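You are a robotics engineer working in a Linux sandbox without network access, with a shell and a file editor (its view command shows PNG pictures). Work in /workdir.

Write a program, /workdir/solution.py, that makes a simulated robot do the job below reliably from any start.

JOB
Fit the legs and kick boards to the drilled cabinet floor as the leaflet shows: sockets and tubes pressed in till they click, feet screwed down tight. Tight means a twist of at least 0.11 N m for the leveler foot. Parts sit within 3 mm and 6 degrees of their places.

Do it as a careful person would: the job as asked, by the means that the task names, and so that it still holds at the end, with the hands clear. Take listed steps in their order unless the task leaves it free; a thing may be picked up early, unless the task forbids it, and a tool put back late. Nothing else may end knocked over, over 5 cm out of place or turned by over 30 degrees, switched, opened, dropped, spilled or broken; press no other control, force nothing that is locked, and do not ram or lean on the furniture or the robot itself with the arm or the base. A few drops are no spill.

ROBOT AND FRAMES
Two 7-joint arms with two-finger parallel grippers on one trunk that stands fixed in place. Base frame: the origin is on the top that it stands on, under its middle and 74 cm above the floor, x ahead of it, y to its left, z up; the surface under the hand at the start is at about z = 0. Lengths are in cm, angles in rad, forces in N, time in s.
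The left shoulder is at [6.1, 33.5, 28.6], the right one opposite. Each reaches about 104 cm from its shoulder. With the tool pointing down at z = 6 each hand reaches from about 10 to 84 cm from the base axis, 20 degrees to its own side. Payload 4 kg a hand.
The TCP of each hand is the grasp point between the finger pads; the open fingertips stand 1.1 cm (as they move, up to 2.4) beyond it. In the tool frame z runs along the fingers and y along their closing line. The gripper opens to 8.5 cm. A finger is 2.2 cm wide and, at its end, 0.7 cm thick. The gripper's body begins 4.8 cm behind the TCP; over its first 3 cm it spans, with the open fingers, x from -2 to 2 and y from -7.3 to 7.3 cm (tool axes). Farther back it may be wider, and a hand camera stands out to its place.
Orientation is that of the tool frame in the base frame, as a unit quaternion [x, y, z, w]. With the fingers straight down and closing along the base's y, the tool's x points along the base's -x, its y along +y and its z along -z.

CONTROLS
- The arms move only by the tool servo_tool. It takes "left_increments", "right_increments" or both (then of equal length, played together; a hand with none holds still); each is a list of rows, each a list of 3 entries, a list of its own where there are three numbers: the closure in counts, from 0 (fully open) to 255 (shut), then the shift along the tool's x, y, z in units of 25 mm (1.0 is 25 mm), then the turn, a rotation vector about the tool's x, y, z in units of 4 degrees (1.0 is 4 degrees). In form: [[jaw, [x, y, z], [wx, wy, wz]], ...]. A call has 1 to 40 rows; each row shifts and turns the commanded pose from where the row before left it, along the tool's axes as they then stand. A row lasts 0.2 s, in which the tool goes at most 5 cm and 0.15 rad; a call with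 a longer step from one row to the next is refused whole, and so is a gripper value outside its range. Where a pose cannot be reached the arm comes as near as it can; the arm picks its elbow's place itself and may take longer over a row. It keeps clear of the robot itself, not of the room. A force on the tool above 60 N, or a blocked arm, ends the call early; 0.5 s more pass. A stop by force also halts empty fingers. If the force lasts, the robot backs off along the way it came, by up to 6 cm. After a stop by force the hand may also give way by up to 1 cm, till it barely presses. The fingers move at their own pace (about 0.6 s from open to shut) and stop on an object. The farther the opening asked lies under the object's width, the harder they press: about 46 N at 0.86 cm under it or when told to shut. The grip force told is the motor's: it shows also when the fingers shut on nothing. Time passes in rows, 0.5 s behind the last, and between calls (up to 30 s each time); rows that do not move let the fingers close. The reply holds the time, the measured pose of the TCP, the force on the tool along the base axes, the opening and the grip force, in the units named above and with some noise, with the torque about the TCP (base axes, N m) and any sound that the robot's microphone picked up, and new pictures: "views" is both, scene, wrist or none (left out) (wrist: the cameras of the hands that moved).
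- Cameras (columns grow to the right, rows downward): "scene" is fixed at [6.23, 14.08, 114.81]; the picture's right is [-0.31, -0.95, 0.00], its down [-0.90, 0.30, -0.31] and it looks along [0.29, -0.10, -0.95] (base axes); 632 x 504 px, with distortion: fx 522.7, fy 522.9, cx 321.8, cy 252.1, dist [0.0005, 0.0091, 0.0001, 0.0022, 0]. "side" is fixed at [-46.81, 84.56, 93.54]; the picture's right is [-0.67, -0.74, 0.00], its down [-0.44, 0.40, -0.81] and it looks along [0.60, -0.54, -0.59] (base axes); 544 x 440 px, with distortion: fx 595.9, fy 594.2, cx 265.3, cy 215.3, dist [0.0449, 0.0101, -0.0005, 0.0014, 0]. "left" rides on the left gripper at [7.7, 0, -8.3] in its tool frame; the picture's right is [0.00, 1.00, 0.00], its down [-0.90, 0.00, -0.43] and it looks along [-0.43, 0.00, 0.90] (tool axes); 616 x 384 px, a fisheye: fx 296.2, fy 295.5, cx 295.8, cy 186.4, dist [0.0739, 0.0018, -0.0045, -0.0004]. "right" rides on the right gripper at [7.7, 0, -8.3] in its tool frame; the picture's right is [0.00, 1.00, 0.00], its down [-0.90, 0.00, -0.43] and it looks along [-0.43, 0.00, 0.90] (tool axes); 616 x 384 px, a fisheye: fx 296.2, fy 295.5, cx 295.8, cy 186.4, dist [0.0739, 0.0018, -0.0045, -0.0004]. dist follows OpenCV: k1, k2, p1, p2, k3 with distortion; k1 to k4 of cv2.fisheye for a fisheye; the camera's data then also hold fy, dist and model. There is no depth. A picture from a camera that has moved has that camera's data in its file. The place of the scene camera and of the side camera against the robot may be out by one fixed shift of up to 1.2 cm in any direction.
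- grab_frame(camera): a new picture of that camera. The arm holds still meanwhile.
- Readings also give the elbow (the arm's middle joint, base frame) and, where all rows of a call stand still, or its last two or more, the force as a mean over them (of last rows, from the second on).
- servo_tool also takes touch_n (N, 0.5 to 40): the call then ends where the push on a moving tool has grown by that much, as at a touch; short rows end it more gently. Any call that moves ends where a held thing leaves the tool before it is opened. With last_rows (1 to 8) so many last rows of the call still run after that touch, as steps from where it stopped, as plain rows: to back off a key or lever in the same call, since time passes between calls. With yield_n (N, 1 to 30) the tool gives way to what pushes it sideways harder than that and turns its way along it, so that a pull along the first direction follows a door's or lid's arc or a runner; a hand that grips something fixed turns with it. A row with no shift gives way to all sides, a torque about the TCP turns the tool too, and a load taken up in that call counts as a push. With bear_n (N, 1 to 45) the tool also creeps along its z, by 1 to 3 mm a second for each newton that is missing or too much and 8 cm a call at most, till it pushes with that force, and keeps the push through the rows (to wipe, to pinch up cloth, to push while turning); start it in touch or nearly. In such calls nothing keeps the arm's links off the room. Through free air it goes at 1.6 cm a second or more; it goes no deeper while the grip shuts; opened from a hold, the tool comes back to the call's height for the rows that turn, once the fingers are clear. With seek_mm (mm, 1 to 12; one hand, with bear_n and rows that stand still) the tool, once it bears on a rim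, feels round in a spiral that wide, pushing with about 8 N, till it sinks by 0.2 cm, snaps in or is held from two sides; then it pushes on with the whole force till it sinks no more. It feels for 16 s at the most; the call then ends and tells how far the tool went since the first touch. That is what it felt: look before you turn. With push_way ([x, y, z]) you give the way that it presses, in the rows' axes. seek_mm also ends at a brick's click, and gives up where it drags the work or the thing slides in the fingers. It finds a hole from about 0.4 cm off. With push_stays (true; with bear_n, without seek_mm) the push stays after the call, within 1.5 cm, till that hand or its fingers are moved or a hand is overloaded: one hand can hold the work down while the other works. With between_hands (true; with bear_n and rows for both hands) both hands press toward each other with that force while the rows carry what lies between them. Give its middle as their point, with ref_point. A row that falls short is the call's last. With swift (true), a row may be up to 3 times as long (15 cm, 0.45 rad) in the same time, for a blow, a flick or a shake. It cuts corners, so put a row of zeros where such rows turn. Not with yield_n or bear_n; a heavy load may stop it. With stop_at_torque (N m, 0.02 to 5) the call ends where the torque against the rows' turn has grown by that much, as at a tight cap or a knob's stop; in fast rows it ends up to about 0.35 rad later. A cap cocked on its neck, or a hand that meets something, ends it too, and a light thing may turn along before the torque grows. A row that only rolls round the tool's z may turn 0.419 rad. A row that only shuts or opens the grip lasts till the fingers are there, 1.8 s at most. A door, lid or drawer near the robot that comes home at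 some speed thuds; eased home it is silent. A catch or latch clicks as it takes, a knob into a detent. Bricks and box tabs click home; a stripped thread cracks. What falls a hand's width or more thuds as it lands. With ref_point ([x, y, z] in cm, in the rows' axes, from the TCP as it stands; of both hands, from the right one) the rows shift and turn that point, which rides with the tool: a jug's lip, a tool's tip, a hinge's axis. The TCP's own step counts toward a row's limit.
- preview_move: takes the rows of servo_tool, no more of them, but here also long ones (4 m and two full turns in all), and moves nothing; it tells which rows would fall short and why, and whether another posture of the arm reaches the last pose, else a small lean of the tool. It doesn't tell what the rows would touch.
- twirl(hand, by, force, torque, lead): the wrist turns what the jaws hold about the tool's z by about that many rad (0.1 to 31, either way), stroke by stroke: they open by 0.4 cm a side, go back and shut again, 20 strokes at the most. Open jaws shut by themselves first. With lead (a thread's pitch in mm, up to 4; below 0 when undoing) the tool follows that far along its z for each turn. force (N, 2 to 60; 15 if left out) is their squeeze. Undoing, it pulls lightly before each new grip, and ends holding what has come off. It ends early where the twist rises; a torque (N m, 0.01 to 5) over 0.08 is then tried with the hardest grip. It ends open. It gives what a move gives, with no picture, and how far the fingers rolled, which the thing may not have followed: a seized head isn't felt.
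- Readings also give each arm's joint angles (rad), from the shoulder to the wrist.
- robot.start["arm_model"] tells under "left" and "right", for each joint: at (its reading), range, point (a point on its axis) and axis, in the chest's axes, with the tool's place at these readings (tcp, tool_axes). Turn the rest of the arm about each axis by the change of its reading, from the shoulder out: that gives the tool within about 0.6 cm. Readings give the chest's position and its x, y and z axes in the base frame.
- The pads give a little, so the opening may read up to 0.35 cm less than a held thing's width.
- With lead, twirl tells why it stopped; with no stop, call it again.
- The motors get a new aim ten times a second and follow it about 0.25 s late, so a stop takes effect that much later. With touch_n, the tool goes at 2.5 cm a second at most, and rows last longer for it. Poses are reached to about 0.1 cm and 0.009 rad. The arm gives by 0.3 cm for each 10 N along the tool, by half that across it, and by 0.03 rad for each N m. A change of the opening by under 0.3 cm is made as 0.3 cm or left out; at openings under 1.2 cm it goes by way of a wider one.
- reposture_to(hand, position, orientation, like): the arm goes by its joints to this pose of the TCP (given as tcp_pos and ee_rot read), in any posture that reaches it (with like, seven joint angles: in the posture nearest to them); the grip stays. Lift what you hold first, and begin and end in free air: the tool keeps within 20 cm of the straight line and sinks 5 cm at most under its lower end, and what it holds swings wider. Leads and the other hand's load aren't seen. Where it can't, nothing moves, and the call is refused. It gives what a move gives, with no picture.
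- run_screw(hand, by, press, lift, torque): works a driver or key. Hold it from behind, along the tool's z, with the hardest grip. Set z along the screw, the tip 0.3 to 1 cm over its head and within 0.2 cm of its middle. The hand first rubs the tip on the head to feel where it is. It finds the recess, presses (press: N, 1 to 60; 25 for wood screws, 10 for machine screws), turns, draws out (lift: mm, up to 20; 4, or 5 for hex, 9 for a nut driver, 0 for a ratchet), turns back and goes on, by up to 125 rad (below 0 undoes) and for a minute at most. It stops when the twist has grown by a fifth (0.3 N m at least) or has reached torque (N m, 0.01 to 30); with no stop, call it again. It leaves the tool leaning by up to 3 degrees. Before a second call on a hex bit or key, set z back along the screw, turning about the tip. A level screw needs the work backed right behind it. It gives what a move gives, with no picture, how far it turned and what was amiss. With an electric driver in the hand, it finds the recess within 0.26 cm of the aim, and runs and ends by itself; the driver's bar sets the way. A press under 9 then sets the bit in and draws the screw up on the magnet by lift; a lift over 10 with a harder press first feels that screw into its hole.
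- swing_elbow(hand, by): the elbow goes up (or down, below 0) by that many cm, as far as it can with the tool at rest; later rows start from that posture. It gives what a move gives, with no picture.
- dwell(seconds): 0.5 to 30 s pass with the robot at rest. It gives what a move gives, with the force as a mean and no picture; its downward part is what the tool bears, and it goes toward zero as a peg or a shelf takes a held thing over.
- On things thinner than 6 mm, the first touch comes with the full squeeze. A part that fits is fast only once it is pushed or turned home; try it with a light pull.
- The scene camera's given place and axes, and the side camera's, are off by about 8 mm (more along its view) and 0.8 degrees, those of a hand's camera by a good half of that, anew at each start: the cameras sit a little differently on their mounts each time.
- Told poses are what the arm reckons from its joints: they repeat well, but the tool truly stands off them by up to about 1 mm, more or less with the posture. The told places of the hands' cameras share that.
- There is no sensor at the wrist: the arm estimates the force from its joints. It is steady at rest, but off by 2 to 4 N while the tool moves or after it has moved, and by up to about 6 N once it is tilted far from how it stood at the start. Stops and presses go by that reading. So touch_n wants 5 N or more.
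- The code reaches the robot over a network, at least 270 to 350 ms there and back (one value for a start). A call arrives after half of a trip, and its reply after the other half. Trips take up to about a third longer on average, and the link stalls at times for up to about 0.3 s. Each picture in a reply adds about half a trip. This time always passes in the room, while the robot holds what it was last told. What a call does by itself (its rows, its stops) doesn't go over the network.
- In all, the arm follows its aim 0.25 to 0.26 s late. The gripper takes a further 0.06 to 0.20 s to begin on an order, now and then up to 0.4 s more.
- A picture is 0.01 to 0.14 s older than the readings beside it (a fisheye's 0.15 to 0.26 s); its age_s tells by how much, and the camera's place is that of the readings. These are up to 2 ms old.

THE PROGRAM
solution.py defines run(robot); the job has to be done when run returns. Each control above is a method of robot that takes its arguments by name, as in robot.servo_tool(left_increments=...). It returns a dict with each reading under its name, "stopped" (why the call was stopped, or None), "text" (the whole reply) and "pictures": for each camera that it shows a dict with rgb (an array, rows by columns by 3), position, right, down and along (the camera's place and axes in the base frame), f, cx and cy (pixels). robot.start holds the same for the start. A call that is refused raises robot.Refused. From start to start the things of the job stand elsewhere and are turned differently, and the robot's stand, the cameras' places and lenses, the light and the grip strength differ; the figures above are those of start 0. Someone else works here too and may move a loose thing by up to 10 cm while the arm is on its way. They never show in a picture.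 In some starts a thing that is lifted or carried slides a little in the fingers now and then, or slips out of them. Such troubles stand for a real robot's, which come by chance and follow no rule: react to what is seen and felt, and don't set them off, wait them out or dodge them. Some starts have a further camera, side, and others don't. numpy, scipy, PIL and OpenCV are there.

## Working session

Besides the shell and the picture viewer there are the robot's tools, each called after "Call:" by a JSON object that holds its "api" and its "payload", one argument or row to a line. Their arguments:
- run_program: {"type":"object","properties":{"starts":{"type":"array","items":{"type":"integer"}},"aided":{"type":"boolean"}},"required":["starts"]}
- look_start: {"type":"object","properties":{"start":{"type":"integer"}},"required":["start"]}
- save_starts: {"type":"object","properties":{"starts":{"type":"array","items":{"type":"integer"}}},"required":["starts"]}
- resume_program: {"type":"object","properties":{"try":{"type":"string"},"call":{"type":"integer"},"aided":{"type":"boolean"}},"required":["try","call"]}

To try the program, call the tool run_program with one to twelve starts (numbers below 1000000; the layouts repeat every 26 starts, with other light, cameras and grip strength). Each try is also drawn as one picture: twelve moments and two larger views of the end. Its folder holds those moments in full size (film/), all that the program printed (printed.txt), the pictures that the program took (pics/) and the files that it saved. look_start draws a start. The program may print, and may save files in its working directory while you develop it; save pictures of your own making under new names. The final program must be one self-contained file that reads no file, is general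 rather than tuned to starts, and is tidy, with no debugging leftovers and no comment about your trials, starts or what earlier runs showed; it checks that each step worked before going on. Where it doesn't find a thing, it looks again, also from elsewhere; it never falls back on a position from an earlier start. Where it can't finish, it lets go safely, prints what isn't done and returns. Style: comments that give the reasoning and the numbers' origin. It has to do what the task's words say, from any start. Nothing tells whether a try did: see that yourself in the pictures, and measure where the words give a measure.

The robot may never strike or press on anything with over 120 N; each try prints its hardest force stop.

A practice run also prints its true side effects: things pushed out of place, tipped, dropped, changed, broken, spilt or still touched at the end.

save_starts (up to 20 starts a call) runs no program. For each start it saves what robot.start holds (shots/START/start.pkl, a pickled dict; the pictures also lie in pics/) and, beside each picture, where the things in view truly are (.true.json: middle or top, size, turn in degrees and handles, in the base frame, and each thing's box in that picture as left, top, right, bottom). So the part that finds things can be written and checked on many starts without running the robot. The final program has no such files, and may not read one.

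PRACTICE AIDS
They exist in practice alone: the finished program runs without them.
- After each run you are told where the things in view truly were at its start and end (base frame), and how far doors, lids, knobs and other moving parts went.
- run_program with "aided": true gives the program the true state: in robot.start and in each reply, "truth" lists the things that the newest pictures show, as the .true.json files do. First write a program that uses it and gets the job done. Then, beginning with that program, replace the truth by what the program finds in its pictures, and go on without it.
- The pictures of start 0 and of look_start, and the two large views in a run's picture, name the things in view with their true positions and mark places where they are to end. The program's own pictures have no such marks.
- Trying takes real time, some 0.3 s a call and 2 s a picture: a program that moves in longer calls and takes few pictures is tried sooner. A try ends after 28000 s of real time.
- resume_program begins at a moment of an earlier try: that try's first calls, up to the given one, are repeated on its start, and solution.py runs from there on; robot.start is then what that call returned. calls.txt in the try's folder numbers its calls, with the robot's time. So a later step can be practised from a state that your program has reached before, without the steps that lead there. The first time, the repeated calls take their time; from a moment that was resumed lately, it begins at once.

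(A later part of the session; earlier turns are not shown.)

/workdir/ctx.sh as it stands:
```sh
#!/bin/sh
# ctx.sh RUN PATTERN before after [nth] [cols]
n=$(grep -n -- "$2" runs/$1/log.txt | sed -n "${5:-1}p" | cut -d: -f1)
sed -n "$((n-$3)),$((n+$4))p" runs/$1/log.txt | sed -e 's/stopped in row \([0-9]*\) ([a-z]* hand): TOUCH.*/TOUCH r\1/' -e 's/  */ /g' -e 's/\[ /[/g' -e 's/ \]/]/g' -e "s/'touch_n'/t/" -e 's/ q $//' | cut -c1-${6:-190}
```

Call:
{"api": "run_program", "payload": {
  "starts": [1,3,4,5,6,11,12,14,18,21,23,24],
  "aided": true
}}

```text
start 1: the program ran to its end; ended at 1302 s after 398 calls; force stops 0; side effects: none; picture: runs/016_start1/film.png
truly, at the start (base frame, cm): drilled cabinet floor middle [36.4, 7.0, 0.9], turned -93.0 degrees; long kick board middle [41.5, 49.2, 4.5], turned 39.0 degrees; short kick board middle [43.4, 29.2, 4.5], turned 4.0 degrees; corner connector middle [18.7, 20.6, 4.5], turned -137.0 degrees; leveler socket middle [12.5, -10.3, 2.1], turned -115.0 degrees; leveler socket middle [33.2, -19.5, 2.3], turned -90.0 degrees; leveler socket middle [41.8, -19.5, 2.3], turned -90.0 degrees; leveler socket middle [50.4, -19.5, 2.3], turned -90.0 degrees; leveler tube middle [12.0, 3.6, 1.4], turned 23.0 degrees; leveler tube middle [1.9, -11.9, 1.4], turned 35.0 degrees; leveler tube middle [17.3, -40.4, 1.4], turned 23.0 degrees; leveler tube middle [29.8, -44.5, 1.4], turned 19.0 degrees; leveler foot middle [12.4, -22.0, 1.7], turned -3.0 degrees; leveler foot middle [48.5, -46.1, 1.7], turned -115.0 degrees; leveler foot middle [25.8, -24.2, 1.7], turned 178.0 degrees; leveler foot middle [42.9, -38.5, 1.8], turned 176.0 degrees
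truly, at the end (base frame, cm): drilled cabinet floor middle [36.1, 7.0, 0.9], turned -93.0 degrees; long kick board middle [27.0, 6.2, 6.3], turned -92.0 degrees; short kick board middle [37.8, 18.0, 6.3], turned 178.0 degrees; corner connector middle [25.6, 20.4, 6.3], turned -90.0 degrees; leveler socket middle [28.2, -2.2, 2.7], turned -134.0 degrees; leveler socket middle [43.2, -2.9, 2.7], turned -75.0 degrees; leveler socket middle [29.1, 16.8, 2.7], turned -63.0 degrees; leveler socket middle [44.1, 16.1, 2.7], turned -111.0 degrees; leveler tube middle [43.2, -2.9, 6.9], turned 132.0 degrees; leveler tube middle [29.1, 16.8, 6.9], turned -34.0 degrees; leveler tube middle [44.1, 16.1, 6.9], turned -171.0 degrees; leveler tube middle [28.2, -2.2, 6.9], turned -32.0 degrees; leveler foot middle [28.2, -2.2, 11.5], turned 76.0 degrees; leveler foot middle [29.1, 16.8, 11.5], turned -80.0 degrees; leveler foot middle [43.2, -2.9, 11.6], turned 162.0 degrees; leveler foot middle [44.1, 16.1, 11.6], turned -168.0 degrees
All parts are fitted.
t 1301.6 calls 398 cpu 43

start 3: the program ran to its end; ended at 1325 s after 429 calls; force stops 0; side effects: none; picture: runs/016_start3/film.png
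truly, at the start (base frame, cm): drilled cabinet floor middle [36.8, -0.9, 0.9], turned -84.0 degrees; long kick board middle [35.5, 48.4, 4.5], turned -42.0 degrees; short kick board middle [38.7, 28.5, 4.5], turned 18.0 degrees; corner connector middle [16.6, 23.7, 4.5], turned 9.0 degrees; leveler socket middle [43.3, -22.6, 2.3], turned 76.0 degrees; leveler socket middle [7.1, -9.4, 2.1], turned 90.0 degrees; leveler socket middle [55.7, -26.1, 2.1], turned -105.0 degrees; leveler socket middle [42.9, -46.8, 2.1], turned -29.0 degrees; leveler tube middle [22.7, -45.7, 1.4], turned -15.0 degrees; leveler tube middle [17.0, -33.4, 1.4], turned 134.0 degrees; leveler tube middle [15.5, -39.3, 4.6], turned -117.0 degrees; leveler tube middle [43.1, -38.7, 1.4], turned -180.0 degrees; leveler foot middle [27.0, -31.2, 1.7], turned 95.0 degrees; leveler foot middle [33.2, -35.0, 1.9], turned -90.0 degrees; leveler foot middle [32.9, -46.2, 1.7], turned 28.0 degrees; leveler foot middle [50.4, -35.0, 1.9], turned -90.0 degrees
truly, at the end (base frame, cm): drilled cabinet floor middle [36.3, -0.9, 0.9], turned -86.0 degrees; long kick board middle [27.4, -2.8, 6.3], turned -86.0 degrees; short kick board middle [36.7, 10.2, 6.3], turned -176.0 degrees; corner connector middle [24.4, 11.4, 6.3], turned -85.0 degrees; leveler socket middle [44.4, -9.9, 2.7], turned 60.0 degrees; leveler socket middle [29.5, -10.9, 2.7], turned 170.0 degrees; leveler socket middle [28.2, 8.1, 2.7], turned 40.0 degrees; leveler socket middle [43.2, 9.0, 2.7], turned 124.0 degrees; leveler tube middle [44.4, -9.9, 6.9], turned -56.0 degrees; leveler tube middle [28.2, 8.1, 6.9], turned 40.0 degrees; leveler tube middle [29.5, -10.9, 6.9], turned -127.0 degrees; leveler tube middle [43.2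, 9.0, 6.9], turned -9.0 degrees; leveler foot middle [44.4, -9.9, 11.5], turned 78.0 degrees; leveler foot middle [29.5, -10.9, 11.6], turned 18.0 degrees; leveler foot middle [43.2, 9.0, 11.6], turned -177.0 degrees; leveler foot middle [28.2, 8.1, 11.6], turned 69.0 degrees
All parts are fitted.
t 1324.6 calls 429 cpu 52

start 4: the program ran to its end; ended at 815 s after 318 calls; force stops 0; side effects: none; picture: runs/016_start4/film.png
truly, at the start (base frame, cm): drilled cabinet floor middle [36.0, 20.1, 0.9], turned -90.0 degrees; long kick board middle [33.0, 55.8, 4.5], turned -41.0 degrees; short kick board middle [37.5, 40.2, 4.5], turned 180.0 degrees; corner connector middle [16.0, 20.5, 4.5], turned -70.0 degrees; leveler socket middle [8.3, -23.4, 2.1], turned 12.0 degrees; leveler socket middle [16.6, -33.0, 2.1], turned -40.0 degrees; leveler socket middle [47.4, -3.8, 2.1], turned 177.0 degrees; leveler socket middle [55.4, -17.9, 2.1], turned -14.0 degrees; leveler tube middle [36.7, -34.4, 1.4], turned -138.0 degrees; leveler tube middle [29.9, -13.7, 1.4], turned -180.0 degrees; leveler tube middle [10.6, 3.7, 1.4], turned -56.0 degrees; leveler tube middle [9.9, -12.1, 1.4], turned 99.0 degrees; leveler foot middle [44.2, -32.3, 1.7], turned -99.0 degrees; leveler foot middle [33.2, -25.0, 1.9], turned -90.0 degrees; leveler foot middle [41.8, -25.0, 1.9], turned -90.0 degrees; leveler foot middle [54.0, -35.1, 1.7], turned 89.0 degrees
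truly, at the end (base frame, cm): drilled cabinet floor middle [35.9, 19.9, 0.9], turned -90.0 degrees; long kick board middle [33.0, 55.8, 4.5], turned -41.0 degrees; short kick board middle [37.5, 40.2, 4.5], turned 180.0 degrees; corner connector middle [16.0, 20.5, 4.5], turned -70.0 degrees; leveler socket middle [28.5, 29.4, 2.7], turned -35.0 degrees; leveler socket middle [43.5, 29.4, 2.7], turned -102.0 degrees; leveler socket middle [43.4, 10.4, 2.7], turned 177.0 degrees; leveler socket middle [28.4, 10.4, 2.7], turned 6.0 degrees; leveler tube middle [35.9, -34.4, 1.4], turned -46.0 degrees; leveler tube middle [28.4, 10.4, 6.9], turned -71.0 degrees; leveler tube middle [28.5, 29.4, 6.9], turned -75.0 degrees; leveler tube middle [36.5, 20.5, 3.2], turned 45.0 degrees; leveler foot middle [44.2, -32.3, 1.7], turned -99.0 degrees; leveler foot middle [33.2, -25.0, 1.9], turned -90.0 degrees; leveler foot middle [41.8, -25.0, 1.9], turned -90.0 degrees; leveler foot middle [54.0, -35.1, 1.7], turned 89.0 degrees
Setback: a tube has slipped out of the fingers.
Setback: a tube has slipped out of the fingers.
Setback: a tube is not where it was.
Setback: a tube is not where it was.
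Setback: a tube is not where it was.
Setback: a tube is not where it was.
Setback: a tube is not where it was.
Setback: the right arm was stopped on its way: stopped (right hand): the held thing left the tool; the commanded pose is now the measured one.
Setback: a tube is not where it was.
Setback: a tube is not where it was.
Setback: a tube is not where it was.
Setback: the right arm was stopped on its way: stopped (right hand): the arm was blocked (hand on something outside); the commanded pose is now the measured one.
Giving up: a tube cannot be fitted.
Not fitted: 2 x tube, 1 x long board, 1 x short board, 1 x connector, 4 x foot.
t 815.1 calls 318 cpu 63

start 5: the program ran to its end; ended at 808 s after 352 calls; force stops 0; side effects: none; picture: runs/016_start5/film.png
truly, at the start (base frame, cm): drilled cabinet floor middle [36.5, 12.0, 0.9], turned -93.0 degrees; long kick board middle [45.9, 52.2, 4.5], turned -170.0 degrees; short kick board middle [37.5, 40.2, 4.5], turned 180.0 degrees; corner connector middle [35.7, 32.3, 4.5], turned 59.0 degrees; leveler socket middle [37.9, -30.9, 2.1], turned -7.0 degrees; leveler socket middle [30.1, -13.1, 2.3], turned 89.0 degrees; leveler socket middle [55.6, -20.5, 2.1], turned -165.0 degrees; leveler socket middle [50.4, -9.5, 2.3], turned -90.0 degrees; leveler tube middle [17.6, 22.1, 1.4], turned 79.0 degrees; leveler tube middle [14.6, -13.8, 1.4], turned 4.0 degrees; leveler tube middle [41.8, -17.5, 4.6], turned -90.0 degrees; leveler tube middle [27.7, -32.3, 1.4], turned -26.0 degrees; leveler foot middle [13.5, -24.5, 1.7], turned 70.0 degrees; leveler foot middle [6.7, 9.4, 1.7], turned 37.0 degrees; leveler foot middle [50.3, -33.3, 1.7], turned 125.0 degrees; leveler foot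 middle [32.4, -21.6, 1.8], turned -9.0 degrees
truly, at the end (base frame, cm): drilled cabinet floor middle [36.4, 11.9, 0.9], turned -93.0 degrees; long kick board middle [27.3, 11.1, 6.3], turned -92.0 degrees; short kick board middle [38.1, 22.8, 6.3], turned 177.0 degrees; corner connector middle [29.1, 30.2, 1.3], turned -94.0 degrees; leveler socket middle [28.5, 2.7, 2.7], turned 21.0 degrees; leveler socket middle [44.3, 21.0, 2.7], turned -177.0 degrees; leveler socket middle [29.3, 21.7, 2.7], turned -44.0 degrees; leveler socket middle [43.4, 2.1, 2.7], turned -64.0 degrees; leveler tube middle [29.3, 21.7, 6.9], turned 178.0 degrees; leveler tube middle [28.5, 2.7, 6.9], turned 102.0 degrees; leveler tube middle [43.4, 2.1, 6.9], turned -108.0 degrees; leveler tube middle [44.3, 21.0, 6.9], turned -170.0 degrees; leveler foot middle [13.5, -24.5, 1.7], turned 70.0 degrees; leveler foot middle [6.7, 9.4, 1.7], turned 37.0 degrees; leveler foot middle [50.3, -33.3, 1.7], turned 125.0 degrees; leveler foot middle [32.4, -21.6, 1.8], turned -9.0 degrees
Setback: a connector has slipped out of the fingers.
Setback: a connector is not where it was.
Setback: a connector is not where it was.
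Setback: no hand gets at a connector.
Setback: no hand gets at a connector.
Setback: no hand gets at a connector.
Setback: no hand gets at a connector.
Setback: no hand gets at a connector.
Setback: no hand gets at a connector.
Setback: no hand gets at a connector.
Setback: no hand gets at a connector.
Setback: no hand gets at a connector.
Giving up: a connector cannot be fitted.
Not fitted: 1 x connector, 4 x foot.
t 808.0 calls 352 cpu 56

start 6: the program ran to its end; ended at 1353 s after 412 calls; force stops 0; side effects: none; picture: runs/016_start6/film.png
truly, at the start (base frame, cm): drilled cabinet floor middle [38.1, 17.0, 0.9], turned -97.0 degrees; long kick board middle [29.2, 52.8, 4.5], turned 163.0 degrees; short kick board middle [37.5, 40.2, 4.5], turned 180.0 degrees; corner connector middle [16.4, 35.8, 4.5], turned -161.0 degrees; leveler socket middle [12.8, -1.2, 2.1], turned -69.0 degrees; leveler socket middle [33.8, -18.0, 2.3], turned -179.0 degrees; leveler socket middle [41.8, -9.5, 2.3], turned -90.0 degrees; leveler socket middle [49.9, -5.4, 2.1], turned -177.0 degrees; leveler tube middle [5.1, -22.1, 1.4], turned -138.0 degrees; leveler tube middle [14.8, 9.6, 1.4], turned -77.0 degrees; leveler tube middle [28.9, -34.0, 1.4], turned 107.0 degrees; leveler tube middle [50.4, -17.5, 4.6], turned -90.0 degrees; leveler foot middle [23.2, -13.6, 1.7], turned -135.0 degrees; leveler foot middle [33.2, -25.0, 1.9], turned -90.0 degrees; leveler foot middle [14.7, -14.3, 1.7], turned -173.0 degrees; leveler foot middle [52.9, -30.9, 1.7], turned 103.0 degrees
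truly, at the end (base frame, cm): drilled cabinet floor middle [37.6, 16.7, 0.9], turned -100.0 degrees; long kick board middle [28.4, 17.1, 6.3], turned -100.0 degrees; short kick board middle [40.8, 27.4, 6.3], turned 169.0 degrees; corner connector middle [29.0, 31.5, 6.3], turned -94.0 degrees; leveler socket middle [31.9, 27.4, 2.7], turned -150.0 degrees; leveler socket middle [46.7, 24.7, 2.7], turned -96.0 degrees; leveler socket middle [43.3, 6.0, 2.7], turned -55.0 degrees; leveler socket middle [28.5, 8.7, 2.7], turned 180.0 degrees; leveler tube middle [28.5, 8.7, 6.9], turned 159.0 degrees; leveler tube middle [31.9, 27.4, 6.9], turned -85.0 degrees; leveler tube middle [43.3, 6.0, 6.9], turned -146.0 degrees; leveler tube middle [46.7, 24.7, 6.9], turned -85.0 degrees; leveler foot middle [28.5, 8.7, 11.6], turned -68.0 degrees; leveler foot middle [31.9, 27.4, 11.5], turned -1.0 degrees; leveler foot middle [46.7, 24.7, 11.5], turned -156.0 degrees; leveler foot middle [43.3, 6.0, 11.5], turned 84.0 degrees
All parts are fitted.
t 1352.5 calls 412 cpu 47

start 11: the program ran to its end; ended at 878 s after 404 calls; force stops 2, the hardest at 63 N; side effects: plinth leaflet on the floor; picture: runs/016_start11/film.png
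truly, at the start (base frame, cm): drilled cabinet floor middle [28.9, -9.1, 0.9], turned -88.0 degrees; long kick board middle [25.5, 28.4, 4.5], turned 3.0 degrees; short kick board middle [27.5, 20.2, 4.5], turned 180.0 degrees; corner connector middle [31.1, 9.8, 4.5], turned -73.0 degrees; leveler socket middle [20.7, -32.6, 2.2], turned -106.0 degrees; leveler socket middle [-8.6, -16.1, 2.1], turned -163.0 degrees; leveler socket middle [31.8, -29.5, 2.3], turned -90.0 degrees; leveler socket middle [40.4, -29.5, 2.3], turned -90.0 degrees; leveler tube middle [15.4, -59.2, 1.4], turned 132.0 degrees; leveler tube middle [1.6, -16.6, 1.4], turned -54.0 degrees; leveler tube middle [2.9, -43.4, 1.4], turned 132.0 degrees; leveler tube middle [46.2, -38.4, 1.4], turned -14.0 degrees; leveler foot middle [31.8, -38.0, 1.7], turned -55.0 degrees; leveler foot middle [34.5, -58.4, 1.7], turned -140.0 degrees; leveler foot middle [32.6, -48.6, 1.7], turned 96.0 degrees; leveler foot middle [44.5, -55.4, 1.7], turned 153.0 degrees
truly, at the end (base frame, cm): drilled cabinet floor middle [44.1, -12.3, 0.9], turned -95.0 degrees; long kick board middle [25.5, 28.4, 4.5], turned 3.0 degrees; short kick board middle [27.5, 20.2, 4.5], turned 180.0 degrees; corner connector middle [31.1, 9.8, 4.5], turned -73.0 degrees; leveler socket middle [37.5, -2.2, 2.7], turned 94.0 degrees; leveler socket middle [35.8, -21.1, 2.7], turned -108.0 degrees; leveler socket middle [50.7, -22.5, 2.7], turned -125.0 degrees; leveler socket middle [52.5, -3.6, 2.7], turned -76.0 degrees; leveler tube middle [50.7, -22.4, 6.9], turned 55.0 degrees; leveler tube middle [55.8, -46.0, 1.4], turned -90.0 degrees; leveler tube middle [2.9, -43.4, 1.4], turned 132.0 degrees; leveler tube middle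 [46.2, -38.4, 1.4], turned -14.0 degrees; leveler foot middle [31.8, -38.0, 1.7], turned -55.0 degrees; leveler foot middle [34.5, -58.4, 1.7], turned -140.0 degrees; leveler foot middle [32.6, -48.6, 1.7], turned 96.0 degrees; leveler foot middle [44.5, -55.4, 1.7], turned 153.0 degrees
Setback: the left arm finds no free way.
Setback: a tube does not click.
Setback: a tube does not click.
Setback: a tube has slipped out of the fingers.
Setback: a tube is not where it was.
Setback: a tube is not where it was.
Setback: a tube is not where it was.
Setback: a tube is not where it was.
Setback: the hand met something on its way to a tube.
Setback: a tube does not go in.
Giving up: a tube cannot be fitted.
Not fitted: 4 x tube, 1 x long board, 1 x short board, 1 x connector, 4 x foot.
t 878.1 calls 404 cpu 53

start 12: the program ran to its end; ended at 1199 s after 415 calls; force stops 0; side effects: none; picture: runs/016_start12/film.png
truly, at the start (base frame, cm): drilled cabinet floor middle [31.6, 6.5, 0.9], turned -85.0 degrees; long kick board middle [31.1, 49.1, 4.5], turned -44.0 degrees; short kick board middle [32.5, 30.2, 4.5], turned 180.0 degrees; corner connector middle [10.9, 19.1, 4.5], turned 37.0 degrees; leveler socket middle [22.3, -15.1, 2.1], turned -5.0 degrees; leveler socket middle [16.0, -45.8, 2.1], turned 62.0 degrees; leveler socket middle [36.8, -19.5, 2.3], turned -90.0 degrees; leveler socket middle [36.9, -27.7, 2.3], turned -167.0 degrees; leveler tube middle [19.6, -27.5, 4.6], turned -90.0 degrees; leveler tube middle [12.6, -15.7, 1.4], turned -2.0 degrees; leveler tube middle [44.3, -45.3, 1.4], turned -28.0 degrees; leveler tube middle [45.4, -27.5, 4.6], turned -90.0 degrees; leveler foot middle [11.3, -1.5, 1.7],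 turned -157.0 degrees; leveler foot middle [15.4, -35.6, 1.8], turned 91.0 degrees; leveler foot middle [-0.1, -22.9, 1.7], turned 157.0 degrees; leveler foot middle [35.9, -39.7, 1.7], turned -28.0 degrees
truly, at the end (base frame, cm): drilled cabinet floor middle [31.1, 6.5, 0.9], turned -87.0 degrees; long kick board middle [22.2, 5.0, 6.3], turned -87.0 degrees; short kick board middle [31.8, 17.6, 6.3], turned -177.0 degrees; corner connector middle [19.6, 19.0, 6.3], turned -89.0 degrees; leveler socket middle [38.2, 16.4, 2.7], turned 36.0 degrees; leveler socket middle [24.1, -3.3, 2.7], turned -41.0 degrees; leveler socket middle [23.2, 15.7, 2.7], turned 48.0 degrees; leveler socket middle [39.1, -2.6, 2.7], turned 106.0 degrees; leveler tube middle [38.2, 16.4, 6.9], turned -102.0 degrees; leveler tube middle [23.2, 15.7, 6.9], turned -103.0 degrees; leveler tube middle [24.1, -3.3, 6.9], turned -28.0 degrees; leveler tube middle [39.1, -2.6, 6.9], turned -28.0 degrees; leveler foot middle [11.3, -1.5, 1.7], turned -157.0 degrees; leveler foot middle [39.1, -2.6, 11.5], turned 61.0 degrees; leveler foot middle [38.2, 16.4, 11.6], turned -48.0 degrees; leveler foot middle [23.2, 15.7, 11.5], turned 157.0 degrees
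Setback: no hand gets at a foot.
Setback: no hand gets at a foot.
Setback: no hand gets at a foot.
Setback: no hand gets at a foot.
Setback: no hand gets at a foot.
Setback: no hand gets at a foot.
Setback: no hand gets at a foot.
Setback: no hand gets at a foot.
Setback: no hand gets at a foot.
Setback: no hand gets at a foot.
Setback: no hand gets at a foot.
Setback: no hand gets at a foot.
Giving up: a foot cannot be fitted.
Not fitted: 1 x foot.
t 1199.3 calls 415 cpu 47

start 14: the program ran to its end; ended at 900 s after 355 calls; force stops 0; side effects: subpanel leaflet was pushed out of place; picture: runs/016_start14/film.png
truly, at the start (base frame, cm): drilled cabinet floor middle [35.5, -17.0, 0.9], turned -90.0 degrees; long kick board middle [29.4, 29.8, 4.5], turned -12.0 degrees; short kick board middle [35.7, 5.8, 4.5], turned 3.0 degrees; corner connector middle [24.5, 14.0, 4.5], turned 61.0 degrees; leveler socket middle [17.1, -20.7, 2.1], turned -11.0 degrees; leveler socket middle [33.2, -39.5, 2.3], turned -90.0 degrees; leveler socket middle [41.8, -39.5, 2.3], turned -90.0 degrees; leveler socket middle [50.4, -39.5, 2.3], turned -90.0 degrees; leveler tube middle [9.2, -45.5, 1.4], turned -115.0 degrees; leveler tube middle [17.4, -31.8, 1.4], turned 95.0 degrees; leveler tube middle [51.5, -26.3, 1.4], turned 70.0 degrees; leveler tube middle [23.8, -63.0, 1.4], turned -94.0 degrees; leveler foot middle [12.6, -59.9, 1.7], turned 171.0 degrees; leveler foot middle [37.5, -65.9, 1.7], turned 40.0 degrees; leveler foot middle [53.0, -66.4, 1.7], turned 90.0 degrees; leveler foot middle [50.4, -55.0, 1.9], turned -90.0 degrees
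truly, at the end (base frame, cm): drilled cabinet floor middle [35.4, -17.0, 0.9], turned -90.0 degrees; long kick board middle [29.4, 29.8, 4.5], turned -12.0 degrees; short kick board middle [35.7, 5.8, 4.5], turned 3.0 degrees; corner connector middle [24.5, 14.0, 4.5], turned 61.0 degrees; leveler socket middle [27.9, -7.5, 2.7], turned 34.0 degrees; leveler socket middle [27.8, -26.5, 2.7], turned -177.0 degrees; leveler socket middle [42.8, -26.5, 2.7], turned -102.0 degrees; leveler socket middle [42.9, -7.5, 2.7], turned -120.0 degrees; leveler tube middle [42.8, -26.5, 6.9], turned -90.0 degrees; leveler tube middle [42.9, -7.5, 6.9], turned -135.0 degrees; leveler tube middle [51.5, -26.3, 1.4], turned 70.0 degrees; leveler tube middle [27.8, -26.5, 6.9], turned -45.0 degrees; leveler foot middle [12.6, -59.9, 1.7], turned 171.0 degrees; leveler foot middle [37.5, -65.9, 1.7], turned 40.0 degrees; leveler foot middle [53.0, -66.4, 1.7], turned 90.0 degrees; leveler foot middle [50.4, -55.0, 1.9], turned -90.0 degrees
Setback: a tube is not where it was.
Setback: a tube is not where it was.
Setback: a tube is not where it was.
Setback: a tube is not where it was.
Setback: a tube is not where it was.
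Setback: a tube is not where it was.
Setback: a tube is not where it was.
Setback: a tube is not where it was.
Setback: a tube is not where it was.
Setback: a tube is not where it was.
Setback: a tube is not where it was.
Setback: a tube is not where it was.
Setback: a tube is not where it was.
Setback: a tube is not where it was.
Setback: a tube is not where it was.
Setback: a tube is not where it was.
Setback: a tube is not where it was.
Setback: a tube is not where it was.
Setback: a tube is not where it was.
Setback: a tube is not where it was.
Giving up: a tube cannot be fitted.
Not fitted: 1 x tube, 1 x long board, 1 x short board, 1 x connector, 4 x foot.
t 899.5 calls 354 cpu 67

start 18: the program ran to its end; ended at 1449 s after 452 calls; force stops 0; side effects: none; picture: runs/016_start18/film.png
truly, at the start (base frame, cm): drilled cabinet floor middle [30.7, 13.6, 0.9], turned 0.0 degrees; long kick board middle [31.2, 64.3, 4.5], turned 64.0 degrees; short kick board middle [32.5, 45.2, 4.5], turned 180.0 degrees; corner connector middle [10.8, 18.8, 4.5], turned -1.0 degrees; leveler socket middle [13.7, -5.3, 2.1], turned -56.0 degrees; leveler socket middle [28.2, -4.5, 2.3], turned -90.0 degrees; leveler socket middle [37.4, -13.2, 2.3], turned 8.0 degrees; leveler socket middle [45.4, -4.5, 2.3], turned -90.0 degrees; leveler tube middle [29.1, -16.4, 1.4], turned -91.0 degrees; leveler tube middle [7.5, -21.9, 1.4], turned 175.0 degrees; leveler tube middle [47.3, -25.0, 1.4], turned 168.0 degrees; leveler tube middle [26.4, -27.7, 1.4], turned 2.0 degrees; leveler foot middle [19.6, -20.0, 1.9], turned -90.0 degrees; leveler foot middle [35.2, -27.5, 1.7], turned -109.0 degrees; leveler foot middle [11.3, -15.3, 1.7], turned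 -166.0 degrees; leveler foot middle [48.0, -16.0, 1.7], turned 144.0 degrees
truly, at the end (base frame, cm): drilled cabinet floor middle [30.6, 13.4, 0.9], turned -6.0 degrees; long kick board middle [30.9, 4.2, 6.3], turned -5.0 degrees; short kick board middle [19.5, 15.7, 6.3], turned -95.0 degrees; corner connector middle [16.4, 3.7, 6.3], turned -11.0 degrees; leveler socket middle [20.4, 6.9, 2.7], turned -169.0 degrees; leveler socket middle [21.8, 21.8, 2.7], turned -152.0 degrees; leveler socket middle [40.7, 20.0, 2.7], turned 88.0 degrees; leveler socket middle [39.3, 5.0, 2.7], turned -64.0 degrees; leveler tube middle [21.8, 21.8, 6.9], turned -9.0 degrees; leveler tube middle [40.7, 20.0, 6.9], turned 69.0 degrees; leveler tube middle [39.3, 5.0, 6.9], turned 174.0 degrees; leveler tube middle [20.4, 6.9, 6.9], turned 9.0 degrees; leveler foot middle [21.8, 21.8, 11.6], turned 58.0 degrees; leveler foot middle [40.7, 20.0, 11.6], turned -95.0 degrees; leveler foot middle [39.3, 5.0, 11.6], turned -162.0 degrees; leveler foot middle [20.4, 6.9, 11.6], turned 154.0 degrees
All parts are fitted.
t 1449.1 calls 452 cpu 58

start 21: the program ran to its end; ended at 1732 s after 595 calls; force stops 0; side effects: none; picture: runs/016_start21/film.png
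truly, at the start (base frame, cm): drilled cabinet floor middle [37.4, -2.6, 0.9], turned -99.0 degrees; long kick board middle [44.3, 34.4, 4.5], turned -1.0 degrees; short kick board middle [37.5, 20.2, 4.5], turned 180.0 degrees; corner connector middle [11.8, 19.1, 4.5], turned -88.0 degrees; leveler socket middle [12.3, -7.8, 2.1], turned 100.0 degrees; leveler socket middle [18.3, -32.6, 2.1], turned 144.0 degrees; leveler socket middle [33.6, -33.0, 2.3], turned 149.0 degrees; leveler socket middle [50.4, -29.5, 2.3], turned -90.0 degrees; leveler tube middle [11.4, -50.9, 1.4], turned -13.0 degrees; leveler tube middle [53.2, -52.4, 1.4], turned 154.0 degrees; leveler tube middle [41.6, -33.2, 1.4], turned -179.0 degrees; leveler tube middle [32.0, -24.2, 1.4], turned -3.0 degrees; leveler foot middle [25.9, -56.4, 1.7], turned 73.0 degrees; leveler foot middle [24.0, -41.7, 1.8], turned 2.0 degrees; leveler foot middle [40.9, -59.7, 1.7], turned -178.0 degrees; leveler foot middle [54.8, -44.8, 1.8], turned -112.0 degrees
truly, at the end (base frame, cm): drilled cabinet floor middle [37.3, -2.6, 0.9], turned -100.0 degrees; long kick board middle [28.2, -2.3, 6.3], turned -100.0 degrees; short kick board middle [40.5, 8.0, 6.3], turned 170.0 degrees; corner connector middle [28.7, 12.1, 6.3], turned -94.0 degrees; leveler socket middle [43.0, -13.3, 2.7], turned 98.0 degrees; leveler socket middle [31.7, 8.1, 2.7], turned 52.0 degrees; leveler socket middle [28.2, -10.6, 2.7], turned 19.0 degrees; leveler socket middle [46.4, 5.4, 2.7], turned -119.0 degrees; leveler tube middle [28.2, -10.6, 6.9], turned -41.0 degrees; leveler tube middle [46.4, 5.4, 6.9], turned -71.0 degrees; leveler tube middle [43.0, -13.3, 6.9], turned -96.0 degrees; leveler tube middle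 [31.7, 8.1, 6.9], turned -41.0 degrees; leveler foot middle [43.0, -13.3, 11.6], turned 123.0 degrees; leveler foot middle [46.4, 5.4, 11.5], turned -32.0 degrees; leveler foot middle [27.4, -23.3, 2.4], turned 96.0 degrees; leveler foot middle [31.7, 8.1, 11.6], turned -38.0 degrees
Setback: the fingers missed a foot.
Setback: a foot has not stayed in its place.
Setback: a foot is not where it was.
Setback: a foot is not where it was.
Setback: a foot is not where it was.
Setback: a foot is not where it was.
Setback: the fingers missed a foot.
Setback: a foot is not where it was.
Setback: a foot is not where it was.
Setback: a foot is not where it was.
Setback: a foot is not where it was.
Setback: a foot is not where it was.
Setback: a foot is not where it was.
Setback: a foot is not where it was.
Setback: a foot is not where it was.
Setback: a foot is not where it was.
Setback: a foot is not where it was.
Setback: a foot is not where it was.
Setback: a foot is not where it was.
Setback: a foot is not where it was.
Giving up: a foot cannot be fitted.
Not fitted: 1 x foot.
t 1732.2 calls 595 cpu 65

start 23: the program ran to its end; ended at 1559 s after 526 calls; force stops 0; side effects: none; picture: runs/016_start23/film.png
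truly, at the start (base frame, cm): drilled cabinet floor middle [35.3, 18.6, 0.9], turned 86.0 degrees; long kick board middle [43.4, 53.0, 4.5], turned -158.0 degrees; short kick board middle [26.1, 40.1, 4.5], turned -180.0 degrees; corner connector middle [15.2, 25.3, 4.5], turned -88.0 degrees; leveler socket middle [3.8, -12.4, 2.1], turned -131.0 degrees; leveler socket middle [14.5, -4.0, 2.1], turned -79.0 degrees; leveler socket middle [23.8, -35.2, 2.1], turned 73.0 degrees; leveler socket middle [50.4, -9.5, 2.3], turned -90.0 degrees; leveler tube middle [38.6, -13.8, 1.4], turned -92.0 degrees; leveler tube middle [13.2, 6.3, 1.4], turned -169.0 degrees; leveler tube middle [49.1, -38.3, 1.4], turned -109.0 degrees; leveler tube middle [33.8, -35.7, 1.4], turned -62.0 degrees; leveler foot middle [30.5, -13.4, 1.7], turned -84.0 degrees; leveler foot middle [31.1, -21.7, 1.8], turned -170.0 degrees; leveler foot middle [39.3, -20.7, 1.7], turned 157.0 degrees; leveler foot middle [40.8, -35.3, 1.7], turned 174.0 degrees
truly, at the end (base frame, cm): drilled cabinet floor middle [35.5, 18.4, 0.9], turned 85.0 degrees; long kick board middle [44.6, 18.8, 6.3], turned 85.0 degrees; short kick board middle [31.9, -1.9, 2.9], turned -4.0 degrees; corner connector middle [15.2, 25.3, 4.5], turned -88.0 degrees; leveler socket middle [43.8, 27.2, 2.7], turned 58.0 degrees; leveler socket middle [27.2, 9.5, 2.7], turned -168.0 degrees; leveler socket middle [28.8, 28.5, 2.7], turned -37.0 degrees; leveler socket middle [42.2, 8.3, 2.7], turned -101.0 degrees; leveler tube middle [43.8, 27.2, 6.9], turned 32.0 degrees; leveler tube middle [28.8, 28.5, 6.9], turned -22.0 degrees; leveler tube middle [27.2, 9.5, 6.9], turned -64.0 degrees; leveler tube middle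 [42.2, 8.3, 6.9], turned -65.0 degrees; leveler foot middle [30.5, -13.4, 1.7], turned -84.0 degrees; leveler foot middle [31.1, -21.7, 1.8], turned -170.0 degrees; leveler foot middle [39.3, -20.7, 1.7], turned 157.0 degrees; leveler foot middle [40.7, -35.3, 1.7], turned 175.0 degrees
Setback: a tube has slipped out of the fingers.
Setback: a short board has not stayed in its place.
Setback: no hand gets at a short board.
Setback: no hand gets at a short board.
Setback: no hand gets at a short board.
Setback: no hand gets at a short board.
Setback: no hand gets at a short board.
Setback: no hand gets at a short board.
Setback: no hand gets at a short board.
Setback: no hand gets at a short board.
Setback: no hand gets at a short board.
Setback: no hand gets at a short board.
Setback: no hand gets at a short board.
Giving up: a short board cannot be fitted.
Not fitted: 1 x short board, 1 x connector, 4 x foot.
t 1558.4 calls 526 cpu 99

start 24: the program ran to its end; ended at 981 s after 358 calls; force stops 0; side effects: none; picture: runs/016_start24/film.png
truly, at the start (base frame, cm): drilled cabinet floor middle [23.6, 12.0, 0.9], turned -86.0 degrees; long kick board middle [28.3, 51.2, 4.5], turned 175.0 degrees; short kick board middle [32.5, 35.2, 4.5], turned 180.0 degrees; corner connector middle [41.5, 42.8, 4.5], turned 137.0 degrees; leveler socket middle [44.1, -1.1, 2.1], turned -161.0 degrees; leveler socket middle [13.7, -11.9, 2.1], turned -19.0 degrees; leveler socket middle [36.8, -14.5, 2.3], turned -90.0 degrees; leveler socket middle [45.4, -14.5, 2.3], turned -90.0 degrees; leveler tube middle [29.4, -36.2, 1.4], turned -32.0 degrees; leveler tube middle [16.9, -40.3, 1.4], turned 103.0 degrees; leveler tube middle [36.8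, -22.5, 4.6], turned -90.0 degrees; leveler tube middle [32.8, -8.5, 1.4], turned -11.0 degrees; leveler foot middle [22.6, -11.1, 1.7], turned 156.0 degrees; leveler foot middle [0.3, -21.0, 1.7], turned 149.0 degrees; leveler foot middle [44.4, -39.3, 1.7], turned 24.0 degrees; leveler foot middle [42.6, -25.8, 1.7], turned -68.0 degrees
truly, at the end (base frame, cm): drilled cabinet floor middle [23.5, 11.8, 0.9], turned -86.0 degrees; long kick board middle [28.3, 51.2, 4.5], turned 175.0 degrees; short kick board middle [32.5, 35.2, 4.5], turned 180.0 degrees; corner connector middle [41.5, 42.8, 4.5], turned 137.0 degrees; leveler socket middle [30.4, 21.8, 2.7], turned -135.0 degrees; leveler socket middle [16.6, 1.9, 2.7], turned 5.0 degrees; leveler socket middle [31.6, 2.8, 2.7], turned -10.0 degrees; leveler socket middle [15.4, 20.8, 2.7], turned 33.0 degrees; leveler tube middle [16.6, 1.9, 6.9], turned -27.0 degrees; leveler tube middle [16.9, -40.3, 1.4], turned 103.0 degrees; leveler tube middle [31.6, 2.8, 6.9], turned -56.0 degrees; leveler tube middle [30.4, 21.8, 6.9], turned -41.0 degrees; leveler foot middle [22.6, -11.1, 1.7], turned 156.0 degrees; leveler foot middle [0.3, -21.0, 1.7], turned 149.0 degrees; leveler foot middle [44.4, -39.3, 1.7], turned 24.0 degrees; leveler foot middle [42.6, -25.8, 1.7], turned -68.0 degrees
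Setback: the left arm refuses a move: it found no way there; nothing moved.
Setback: the left arm refuses a move: it found no way there; nothing moved.
Setback: the left arm refuses a move: it found no way there; nothing moved.
Setback: the left arm refuses a move: it found no way there; nothing moved.
Setback: the left arm refuses a move: it found no way there; nothing moved.
Setback: the left arm refuses a move: it found no way there; nothing moved.
Setback: the left arm refuses a move: it found no way there; nothing moved.
Setback: the left arm refuses a move: it found no way there; nothing moved.
Setback: the left arm refuses a move: it found no way there; nothing moved.
Setback: the left arm refuses a move: it found no way there; nothing moved.
Setback: the left arm refuses a move: it found no way there; nothing moved.
Setback: the left arm refuses a move: it found no way there; nothing moved.
Giving up: a tube cannot be fitted.
Not fitted: 1 x tube, 1 x long board, 1 x short board, 1 x connector, 4 x foot.
t 980.8 calls 333 cpu 76
```

```bash
cd /workdir
for s in 4 5 11 21 23; do echo "== $s"; grep -h "TEXT" runs/016_start$s/log.txt | cut -c1-220 | head -5; done; ./ctx.sh 016_start4 "SETBACK" 9 0 1; echo; ./ctx.sh 016_start4 "SETBACK" 12 0 2; echo;  ./ctx.sh 016_start5 "SETBACK" 10 0 1
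```

```text
== 4
    TEXT reposture_to ['stopped (left hand): the held thing left the tool; the commanded pose is now the measured one']
    TEXT servo_tool ['stopped in row 4 (right hand): the held thing left the tool; the commanded pose is now the measured one']
  TEXT reposture_to ['stopped (right hand): the held thing left the tool; the commanded pose is now the measured one']
== 5
    TEXT servo_tool ['stopped in row 4 (left hand): the held thing left the tool; the commanded pose is now the measured one']
== 11
    TEXT servo_tool ['stopped in row 5 (right hand): the held thing left the tool; the commanded pose is now the measured one']
    TEXT servo_tool ['heard: thud, thud']
== 21
== 23
    TEXT reposture_to ['stopped (right hand): the held thing left the tool; the commanded pose is now the measured one']
 #155 look 36 left
 part tube [29.9 -13.7 1.47] tilt 90.8 sc 0.76 ERR [0. 0. 0.07] ttilt 90 moved [-0.1 -0.02 0.01]
 #156 384s L servo3 at [29.05 -13.73 7.54] off [-0.03 0.03 0.02] F [-1.3 -0.7 1.6] w 4.2
 #157 386s L servo7 {t: 8} at [28.99 -13.75 4.08] off [0.03 0.05 -0.02] F [0.3 -1. 1.2] w 4.2
 #158 389s L servo10 {t: 6} at [28.98 -13.71 3.63] off [0.04 0.01 -0.57] F [-0.3 -0.9 1.5] w 4.2 q TOUCH r9
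 #159 390s L servo1 at [29.02 -13.77 3.78] off [-0.04 0.06 -0.15] F [-0.3 -0.1 3.9] w 2.72
 #160 392s L servo4 at [28.94 -13.64 10.63] off [0.04 -0.07 -0.] F [0.1 -1.6 -1.3] w 2.72
 > set_down left tube 
 TEXT reposture_to ['stopped (left hand): the held thing left the tool; the commanded pose is now the measured one']
 !! SETBACK a tube has slipped out of the fingers

 > choose tube
 plan right cost 5.7 grip 1.6 [36.76 -34.45 1.39] -> [36.03 19.96 6.32] STAGE z [0.22 0.49 -0.84] [-0.61 0.61 -0.5] open 5.4 4.199999999999999
 > fetch 
 #191 460s R servo1 at [29.91 10.05 15.67] off [0.04 0.02 0.03] F [3.2 3.5 -2.4] w 5.4
 #192 468s R repos at [32.92 2.05 23.73] off [0.01 -0.08 -0.01] F [-0.7 -0.3 -3.] w 5.4 q [0.3 0.4 -0.4 1.7 -0.4 1. 0.] 
 #193 472s R repos at [35.57 -36.12 10.28] off [0.04 -0.05 0.1] F [-2.3 -0.6 -1.3] w 5.4 q [-0.6 0.5 0.1 2.3 -1. 0.8 -0.9] 
 #194 look 44 right
 part tube [36.7 -34.4 1.39] tilt 89.3 sc 0.68 ERR [0. 0. -0.01] ttilt 90 moved [-0.05 0.05 0.]
 #195 474s R servo3 at [35.61 -36.07 6.87] off [-0.04 -0.05 0.01] F [-1.2 0.4 -0.5] w 5.4
 #196 476s R servo7 {t: 8} at [35.55 -36.09 3.3] off [0.02 -0.03 0.08] F [-4. -0.3 0.7] w 5.4
 #197 478s R servo1 at [35.54 -36.09 3.31] off [0.03 -0.03 0.07] F [-4.1 -0.1 1.2] w 2.77
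 TEXT servo_tool ['stopped in row 4 (right hand): the held thing left the tool; the commanded pose is now the measured one']
 !! SETBACK a tube has slipped out of the fingers

 > fetch 
 #263 579s L servo1 at [38.26 25.28 16.64] off [-0.09 -0.08 0.07] F [-0.6 -0.7 -1.1] w 5.2
 #264 584s L repos at [46.38 44.19 53.52] off [0.08 0.02 -0.05] F [1. -2.1 0.1] w 5.24 q [-0.1 -0.2 0.5 1.5 -0.4 1.2 -1.2] 
 #265 587s L repos at [35.85 32.65 16.55] off [0.04 0.01 -0.01] F [1. 1.2 0.4] w 5.24 q [-0.2 0.3 0. 2. -0.3 1. -0.6] 
 #266 look 51 left
 part connector [35.65 32.26 4.48] tilt 0.0 sc 0.59 ERR [-0.05 -0.04 -0.02] ttilt 0 dyaw 0.2 moved [-0.04 -0.05 -0.01]
 #267 589s L servo3 at [35.81 32.59 13.03] off [0.05 0.03 -0.] F [0.4 0. -0.1] w 5.2
 #268 591s L servo7 {t: 8} at [35.82 32.57 9.5] off [0.04 0.05 0.03] F [0. 0.1 1.3] w 5.2
 #269 593s L servo1 at [35.84 32.57 9.53] off [0.02 0.05 -0.] F [0.2 0.1 1.5] w 2.56
 TEXT servo_tool ['stopped in row 4 (left hand): the held thing left the tool; the commanded pose is now the measured one']
 !! SETBACK a connector has slipped out of the fingers
```

```bash
cd /workdir && ./ctx.sh 016_start23 "SETBACK" 8 0 1; echo; ./ctx.sh 016_start23 "SETBACK" 25 0 2; echo;  ./ctx.sh 016_start21 "SETBACK" 6 0 1; echo; ./ctx.sh 016_start21 "SETBACK" 28 0 2
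```

```text
 part tube [38.76 -13.71 1.42] tilt 89.8 sc 0.65 ERR [0.16 0.09 0.02] ttilt 90 moved [-0.01 0.11 -0.]
 #213 531s R servo3 at [39.54 -13.68 7.49] off [0.06 -0.05 0.04] F [0.1 0.1 -0.9] w 4.2
 #214 533s R servo7 {t: 8} at [39.55 -13.72 4.] off [0.05 -0.01 0.03] F [-1.2 -0.2 -0.9] w 4.2
 #215 535s R servo10 {t: 6} at [39.63 -13.68 3.64] off [-0.03 -0.05 -0.61] F [0.4 0.3 0.1] w 4.2 q TOUCH r9
 #216 537s R servo1 at [39.65 -13.65 3.79] off [-0.02 -0.03 -0.15] F [0.5 -0.1 1.6] w 2.73
 #217 539s R servo4 at [39.62 -13.71 10.6] off [0.01 0.03 0.04] F [0.1 0.4 -3.8] w 2.73
 > set_down right tube 
 TEXT reposture_to ['stopped (right hand): the held thing left the tool; the commanded pose is now the measured one']
 !! SETBACK a tube has slipped out of the fingers

 > fetch 
 #264 650s L servo1 at [46.7 19.05 16.68] off [0.04 -0.11 0.02] F [-1.5 1.9 0.1] w 3.85
 #265 652s L repos at [43.25 46. 17.75] off [0.02 -0.05 -0.06] F [-1. 0.9 0.4] w 3.85 q [-0.3 0.4 0.1 1.8 -0.1 1. 0.6] 
 #266 655s L repos at [26.47 42.44 14.78] off [0. 0.01 0.02] F [-1.2 0.8 1.9] w 3.85 q [-0.3 0.3 0. 2.2 0.1 1. 0.2] 
 #267 look 54 left
 part short board [26.64 40.01 4.46] tilt 0.0 sc 0.44 ERR [0.54 -0.09 -0.04] ttilt 0 dyaw -0.0 moved [0.47 -0.09 -0.02]
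 #268 657s L servo3 at [26.9 42.36 11.24] off [0.04 0. 0.04] F [-1.7 1. 1.8] w 3.85
 #269 659s L servo7 {t: 8} at [26.92 42.36 7.78] off [0.02 0. -0.] F [-1.4 0.4 1.7] w 3.85
 #270 660s L servo1 at [26.94 42.37 7.79] off [0. -0.01 -0.01] F [-1.3 1.2 1.7] w 1.21
 #271 662s L servo4 at [26.92 42.36 14.79] off [0.02 0. -0.01] F [-0.6 1.7 -0.2] w 1.21
 > insert left 
 #272 669s L repos at [36.83 -5.23 48.8] off [0.03 -0.02 0.04] F [-1.4 1.4 -1.6] w 1.21 q [0.3 -0.2 -0.6 2. 0.4 0.3 1.2] 
 #273 673s L repos at [32.85 5.27 16.44] off [-0.01 -0.02 0.01] F [-0.5 1.3 -0.8] w 1.21 q [0.5 0.3 -0.6 2.1 0.8 0.7 1.5] 
 #274 look 55 left
 floor True floor [35.52 18.5 0.98] tilt 0.1 sc 0.70 ERR [0.02 0.1 0.08] ttilt 0 dyaw 0.2 change [0.32 -0.06 0.07] [0.13 0.03 -1.17]
 load short board [33.27 7.63 13.07] tilt 0.4 sc 0.27 ERR [-0.63 0.13 -0.13] ttilt 1 dyaw -0.8 change [0.04 0.06 0.01] [0.2 -0.2 0.2]
 #275 675s L servo1 at [32.91 5.17 15.01] off [0.02 -0.02 0.01] F [-0.4 2.1 -0.9] w 1.21
 #276 678s L servo11 {t: 6} at [32.87 5.13 13.79] off [0.06 0.02 -0.27] F [-0.3 1.9 -0.3] w 1.21 q TOUCH r11
 #277 680s L servo8 {'bear_n': 12} at [32.86 5.1 13.74] off [0.01 0.03 0.05] F [-0.9 2.3 8.8] w 1.21
 #278 682s L servo1 at [32.87 5.06 13.75] off [-0.01 0.04 -0.01] F [-1.6 0.4 1.] w 2.64
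 #279 684s L servo4 at [32.88 5.22 20.31] off [-0.02 -0.12 0.43] F [0.1 0.5 0.6] w 2.64
 #280 685s L servo1 at [32.85 5.03 20.73] off [0.01 0.07 0.01] F [-0.7 0.7 0.6] w 2.64
 #281 look 56 left
 floor True floor [35.49 18.47 0.96] tilt 0.1 sc 0.61 ERR [-0.01 0.07 0.06] ttilt 0 dyaw 0.1 change [-0.03 -0.03 -0.02] [-0.06 0.04 -0.15]
 over None short board [33.29 7.53 6.93] tilt 0.1 sc 0.22 ERR [1.39 9.43 4.03] ttilt 90 dyaw -0.3
 !! SETBACK a short board has not stayed in its place

 #310 look 60 right
 part foot [40.87 -59.74 1.8] tilt 1.0 sc 0.78 ERR [-0.03 -0.04 0.1] ttilt 0 moved [0.04 0.01 -0.02]
 #311 808s R servo3 at [40.86 -59.75 7.33] off [-0. -0.02 0.03] F [0.9 -0.4 1.] w 7.39
 #312 811s R servo7 {t: 8} at [40.88 -59.76 3.88] off [-0.02 -0.01 -0.02] F [-0.4 0.8 2.1] w 7.39
 #313 812s R servo1 at [40.83 -59.77 3.86] off [0.03 -0. -0.] F [-0.3 1.1 0.7] w 0.0
 #314 814s R servo1 at [40.84 -59.77 3.86] off [0.02 -0. -0.] F [-0.3 1.1 0.7] w 7.39
 !! SETBACK the fingers missed a foot

 #344 look 67 right
 floor True floor [37.27 -2.71 0.89] tilt 0.1 sc 0.70 ERR [-0.03 -0.11 -0.01] ttilt 0 dyaw -0.5 change [0.04 0.01 -0.05] [0.01 0. -0.02]
 load foot [43.26 -13.34 13.79] tilt 0.3 sc 0.41 ERR [0.76 0.26 -0.01] ttilt 51 change [0.02 0.01 0.] [0. -0. -0.]
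 #345 865s R servo1 at [42.85 -13.39 15.7] off [0.02 0.07 -0.02] F [-0.3 1.5 -0.7] w 4.43
 #346 867s R servo10 {t: 6} at [42.93 -13.34 15.04] off [-0.06 0.02 -0.86] F [0.6 0.5 0.6] w 4.43 q TOUCH r6
 #347 868s R servo1 at [42.91 -13.36 15.79] off [0.02 0.02 -0.05] F [0.6 0.4 0.3] w 4.43
 #348 look 68 right
 floor True floor [37.26 -2.71 0.92] tilt 0.1 sc 0.70 ERR [-0.04 -0.11 0.02] ttilt 0 dyaw -0.5 change [-0.01 0.01 0.02] [0.03 0.02 0.01]
 load foot [43.09 -13.19 13.72] tilt 0.4 sc 0.45 ERR [0.79 0.31 -0.08] ttilt 51 change [-0.03 -0.02 -0.] [0. 0. 0.]
 #349 869s R servo1 at [42.78 -13.6 15.74] off [0.07 0.03 -0.04] F [0.1 0.9 1.] w 4.43
 #350 872s R servo10 {t: 6} at [42.78 -13.55 15.02] off [0.07 -0.02 -0.82] F [-0.7 1.5 -0.1] w 4.43 q TOUCH r8
 #351 873s R servo1 at [42.87 -13.62 15.77] off [-0.09 0.07 -0.05] F [0.9 1.1 -0.2] w 4.43
 #352 look 69 right
 floor True floor [37.25 -2.7 0.92] tilt 0.1 sc 0.71 ERR [-0.05 -0.1 0.02] ttilt 0 dyaw -0.5 change [-0.02 0.01 0.01] [-0.03 0.01 0.]
 load foot [43.05 -13.45 13.7] tilt 0.4 sc 0.41 ERR [0.75 0.35 -0.1] ttilt 51 change [-0.01 0.02 -0.] [-0. 0. -0.]
 #353 874s R servo1 at [42.98 -13.35 15.7] off [0. 0. 0.01] F [-0.2 1.2 0.5] w 4.43
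 #354 877s R servo10 {t: 6} at [42.98 -13.39 15.03] off [0. 0.04 -0.82] F [-0.8 0.7 1.7] w 4.43 q TOUCH r8
 #355 878s R servo1 at [43.04 -13.32 15.79] off [-0.06 -0.07 -0.06] F [0.7 2.3 0.7] w 4.43
 #356 look 70 right
 floor True floor [37.26 -2.74 0.91] tilt 0.1 sc 0.72 ERR [-0.04 -0.14 0.01] ttilt 0 dyaw -0.5 change [0.01 -0.04 -0.01] [-0.02 -0.03 0.02]
 load foot [43.24 -13.16 13.72] tilt 0.2 sc 0.41 ERR [0.84 0.34 -0.08] ttilt 51 change [0.02 -0.02 0.] [0. 0.1 0.]
 #357 879s R servo1 at [42.83 -13.45 15.73] off [-0.06 -0.01 -0.02] F [0.7 2. -0.3] w 4.43
 #358 882s R servo10 {t: 6} at [42.78 -13.45 14.98] off [-0.01 -0.01 -0.77] F [0.2 0.9 1.3] w 4.43 q TOUCH r8
 #359 883s R servo1 at [42.79 -13.45 14.98] off [-0.01 0. 0.] F [0.2 1.2 1.] w 6.15
 #360 884s R servo4 at [42.84 -13.44 22.05] off [-0.06 -0.01 -0.07] F [0.6 0.5 0.1] w 6.15
 #361 look 71 right
 floor True floor [37.26 -2.73 0.92] tilt 0.1 sc 0.69 ERR [-0.04 -0.13 0.02] ttilt 0 dyaw -0.5 change [0.01 0.01 0.] [0.05 -0.01 -0.06]
 over None foot [43.09 -13.33 12.68] tilt 0.1 sc 0.06 ERR [15.39 6.57 10.28] ttilt 88
 !! SETBACK a foot has not stayed in its place
```

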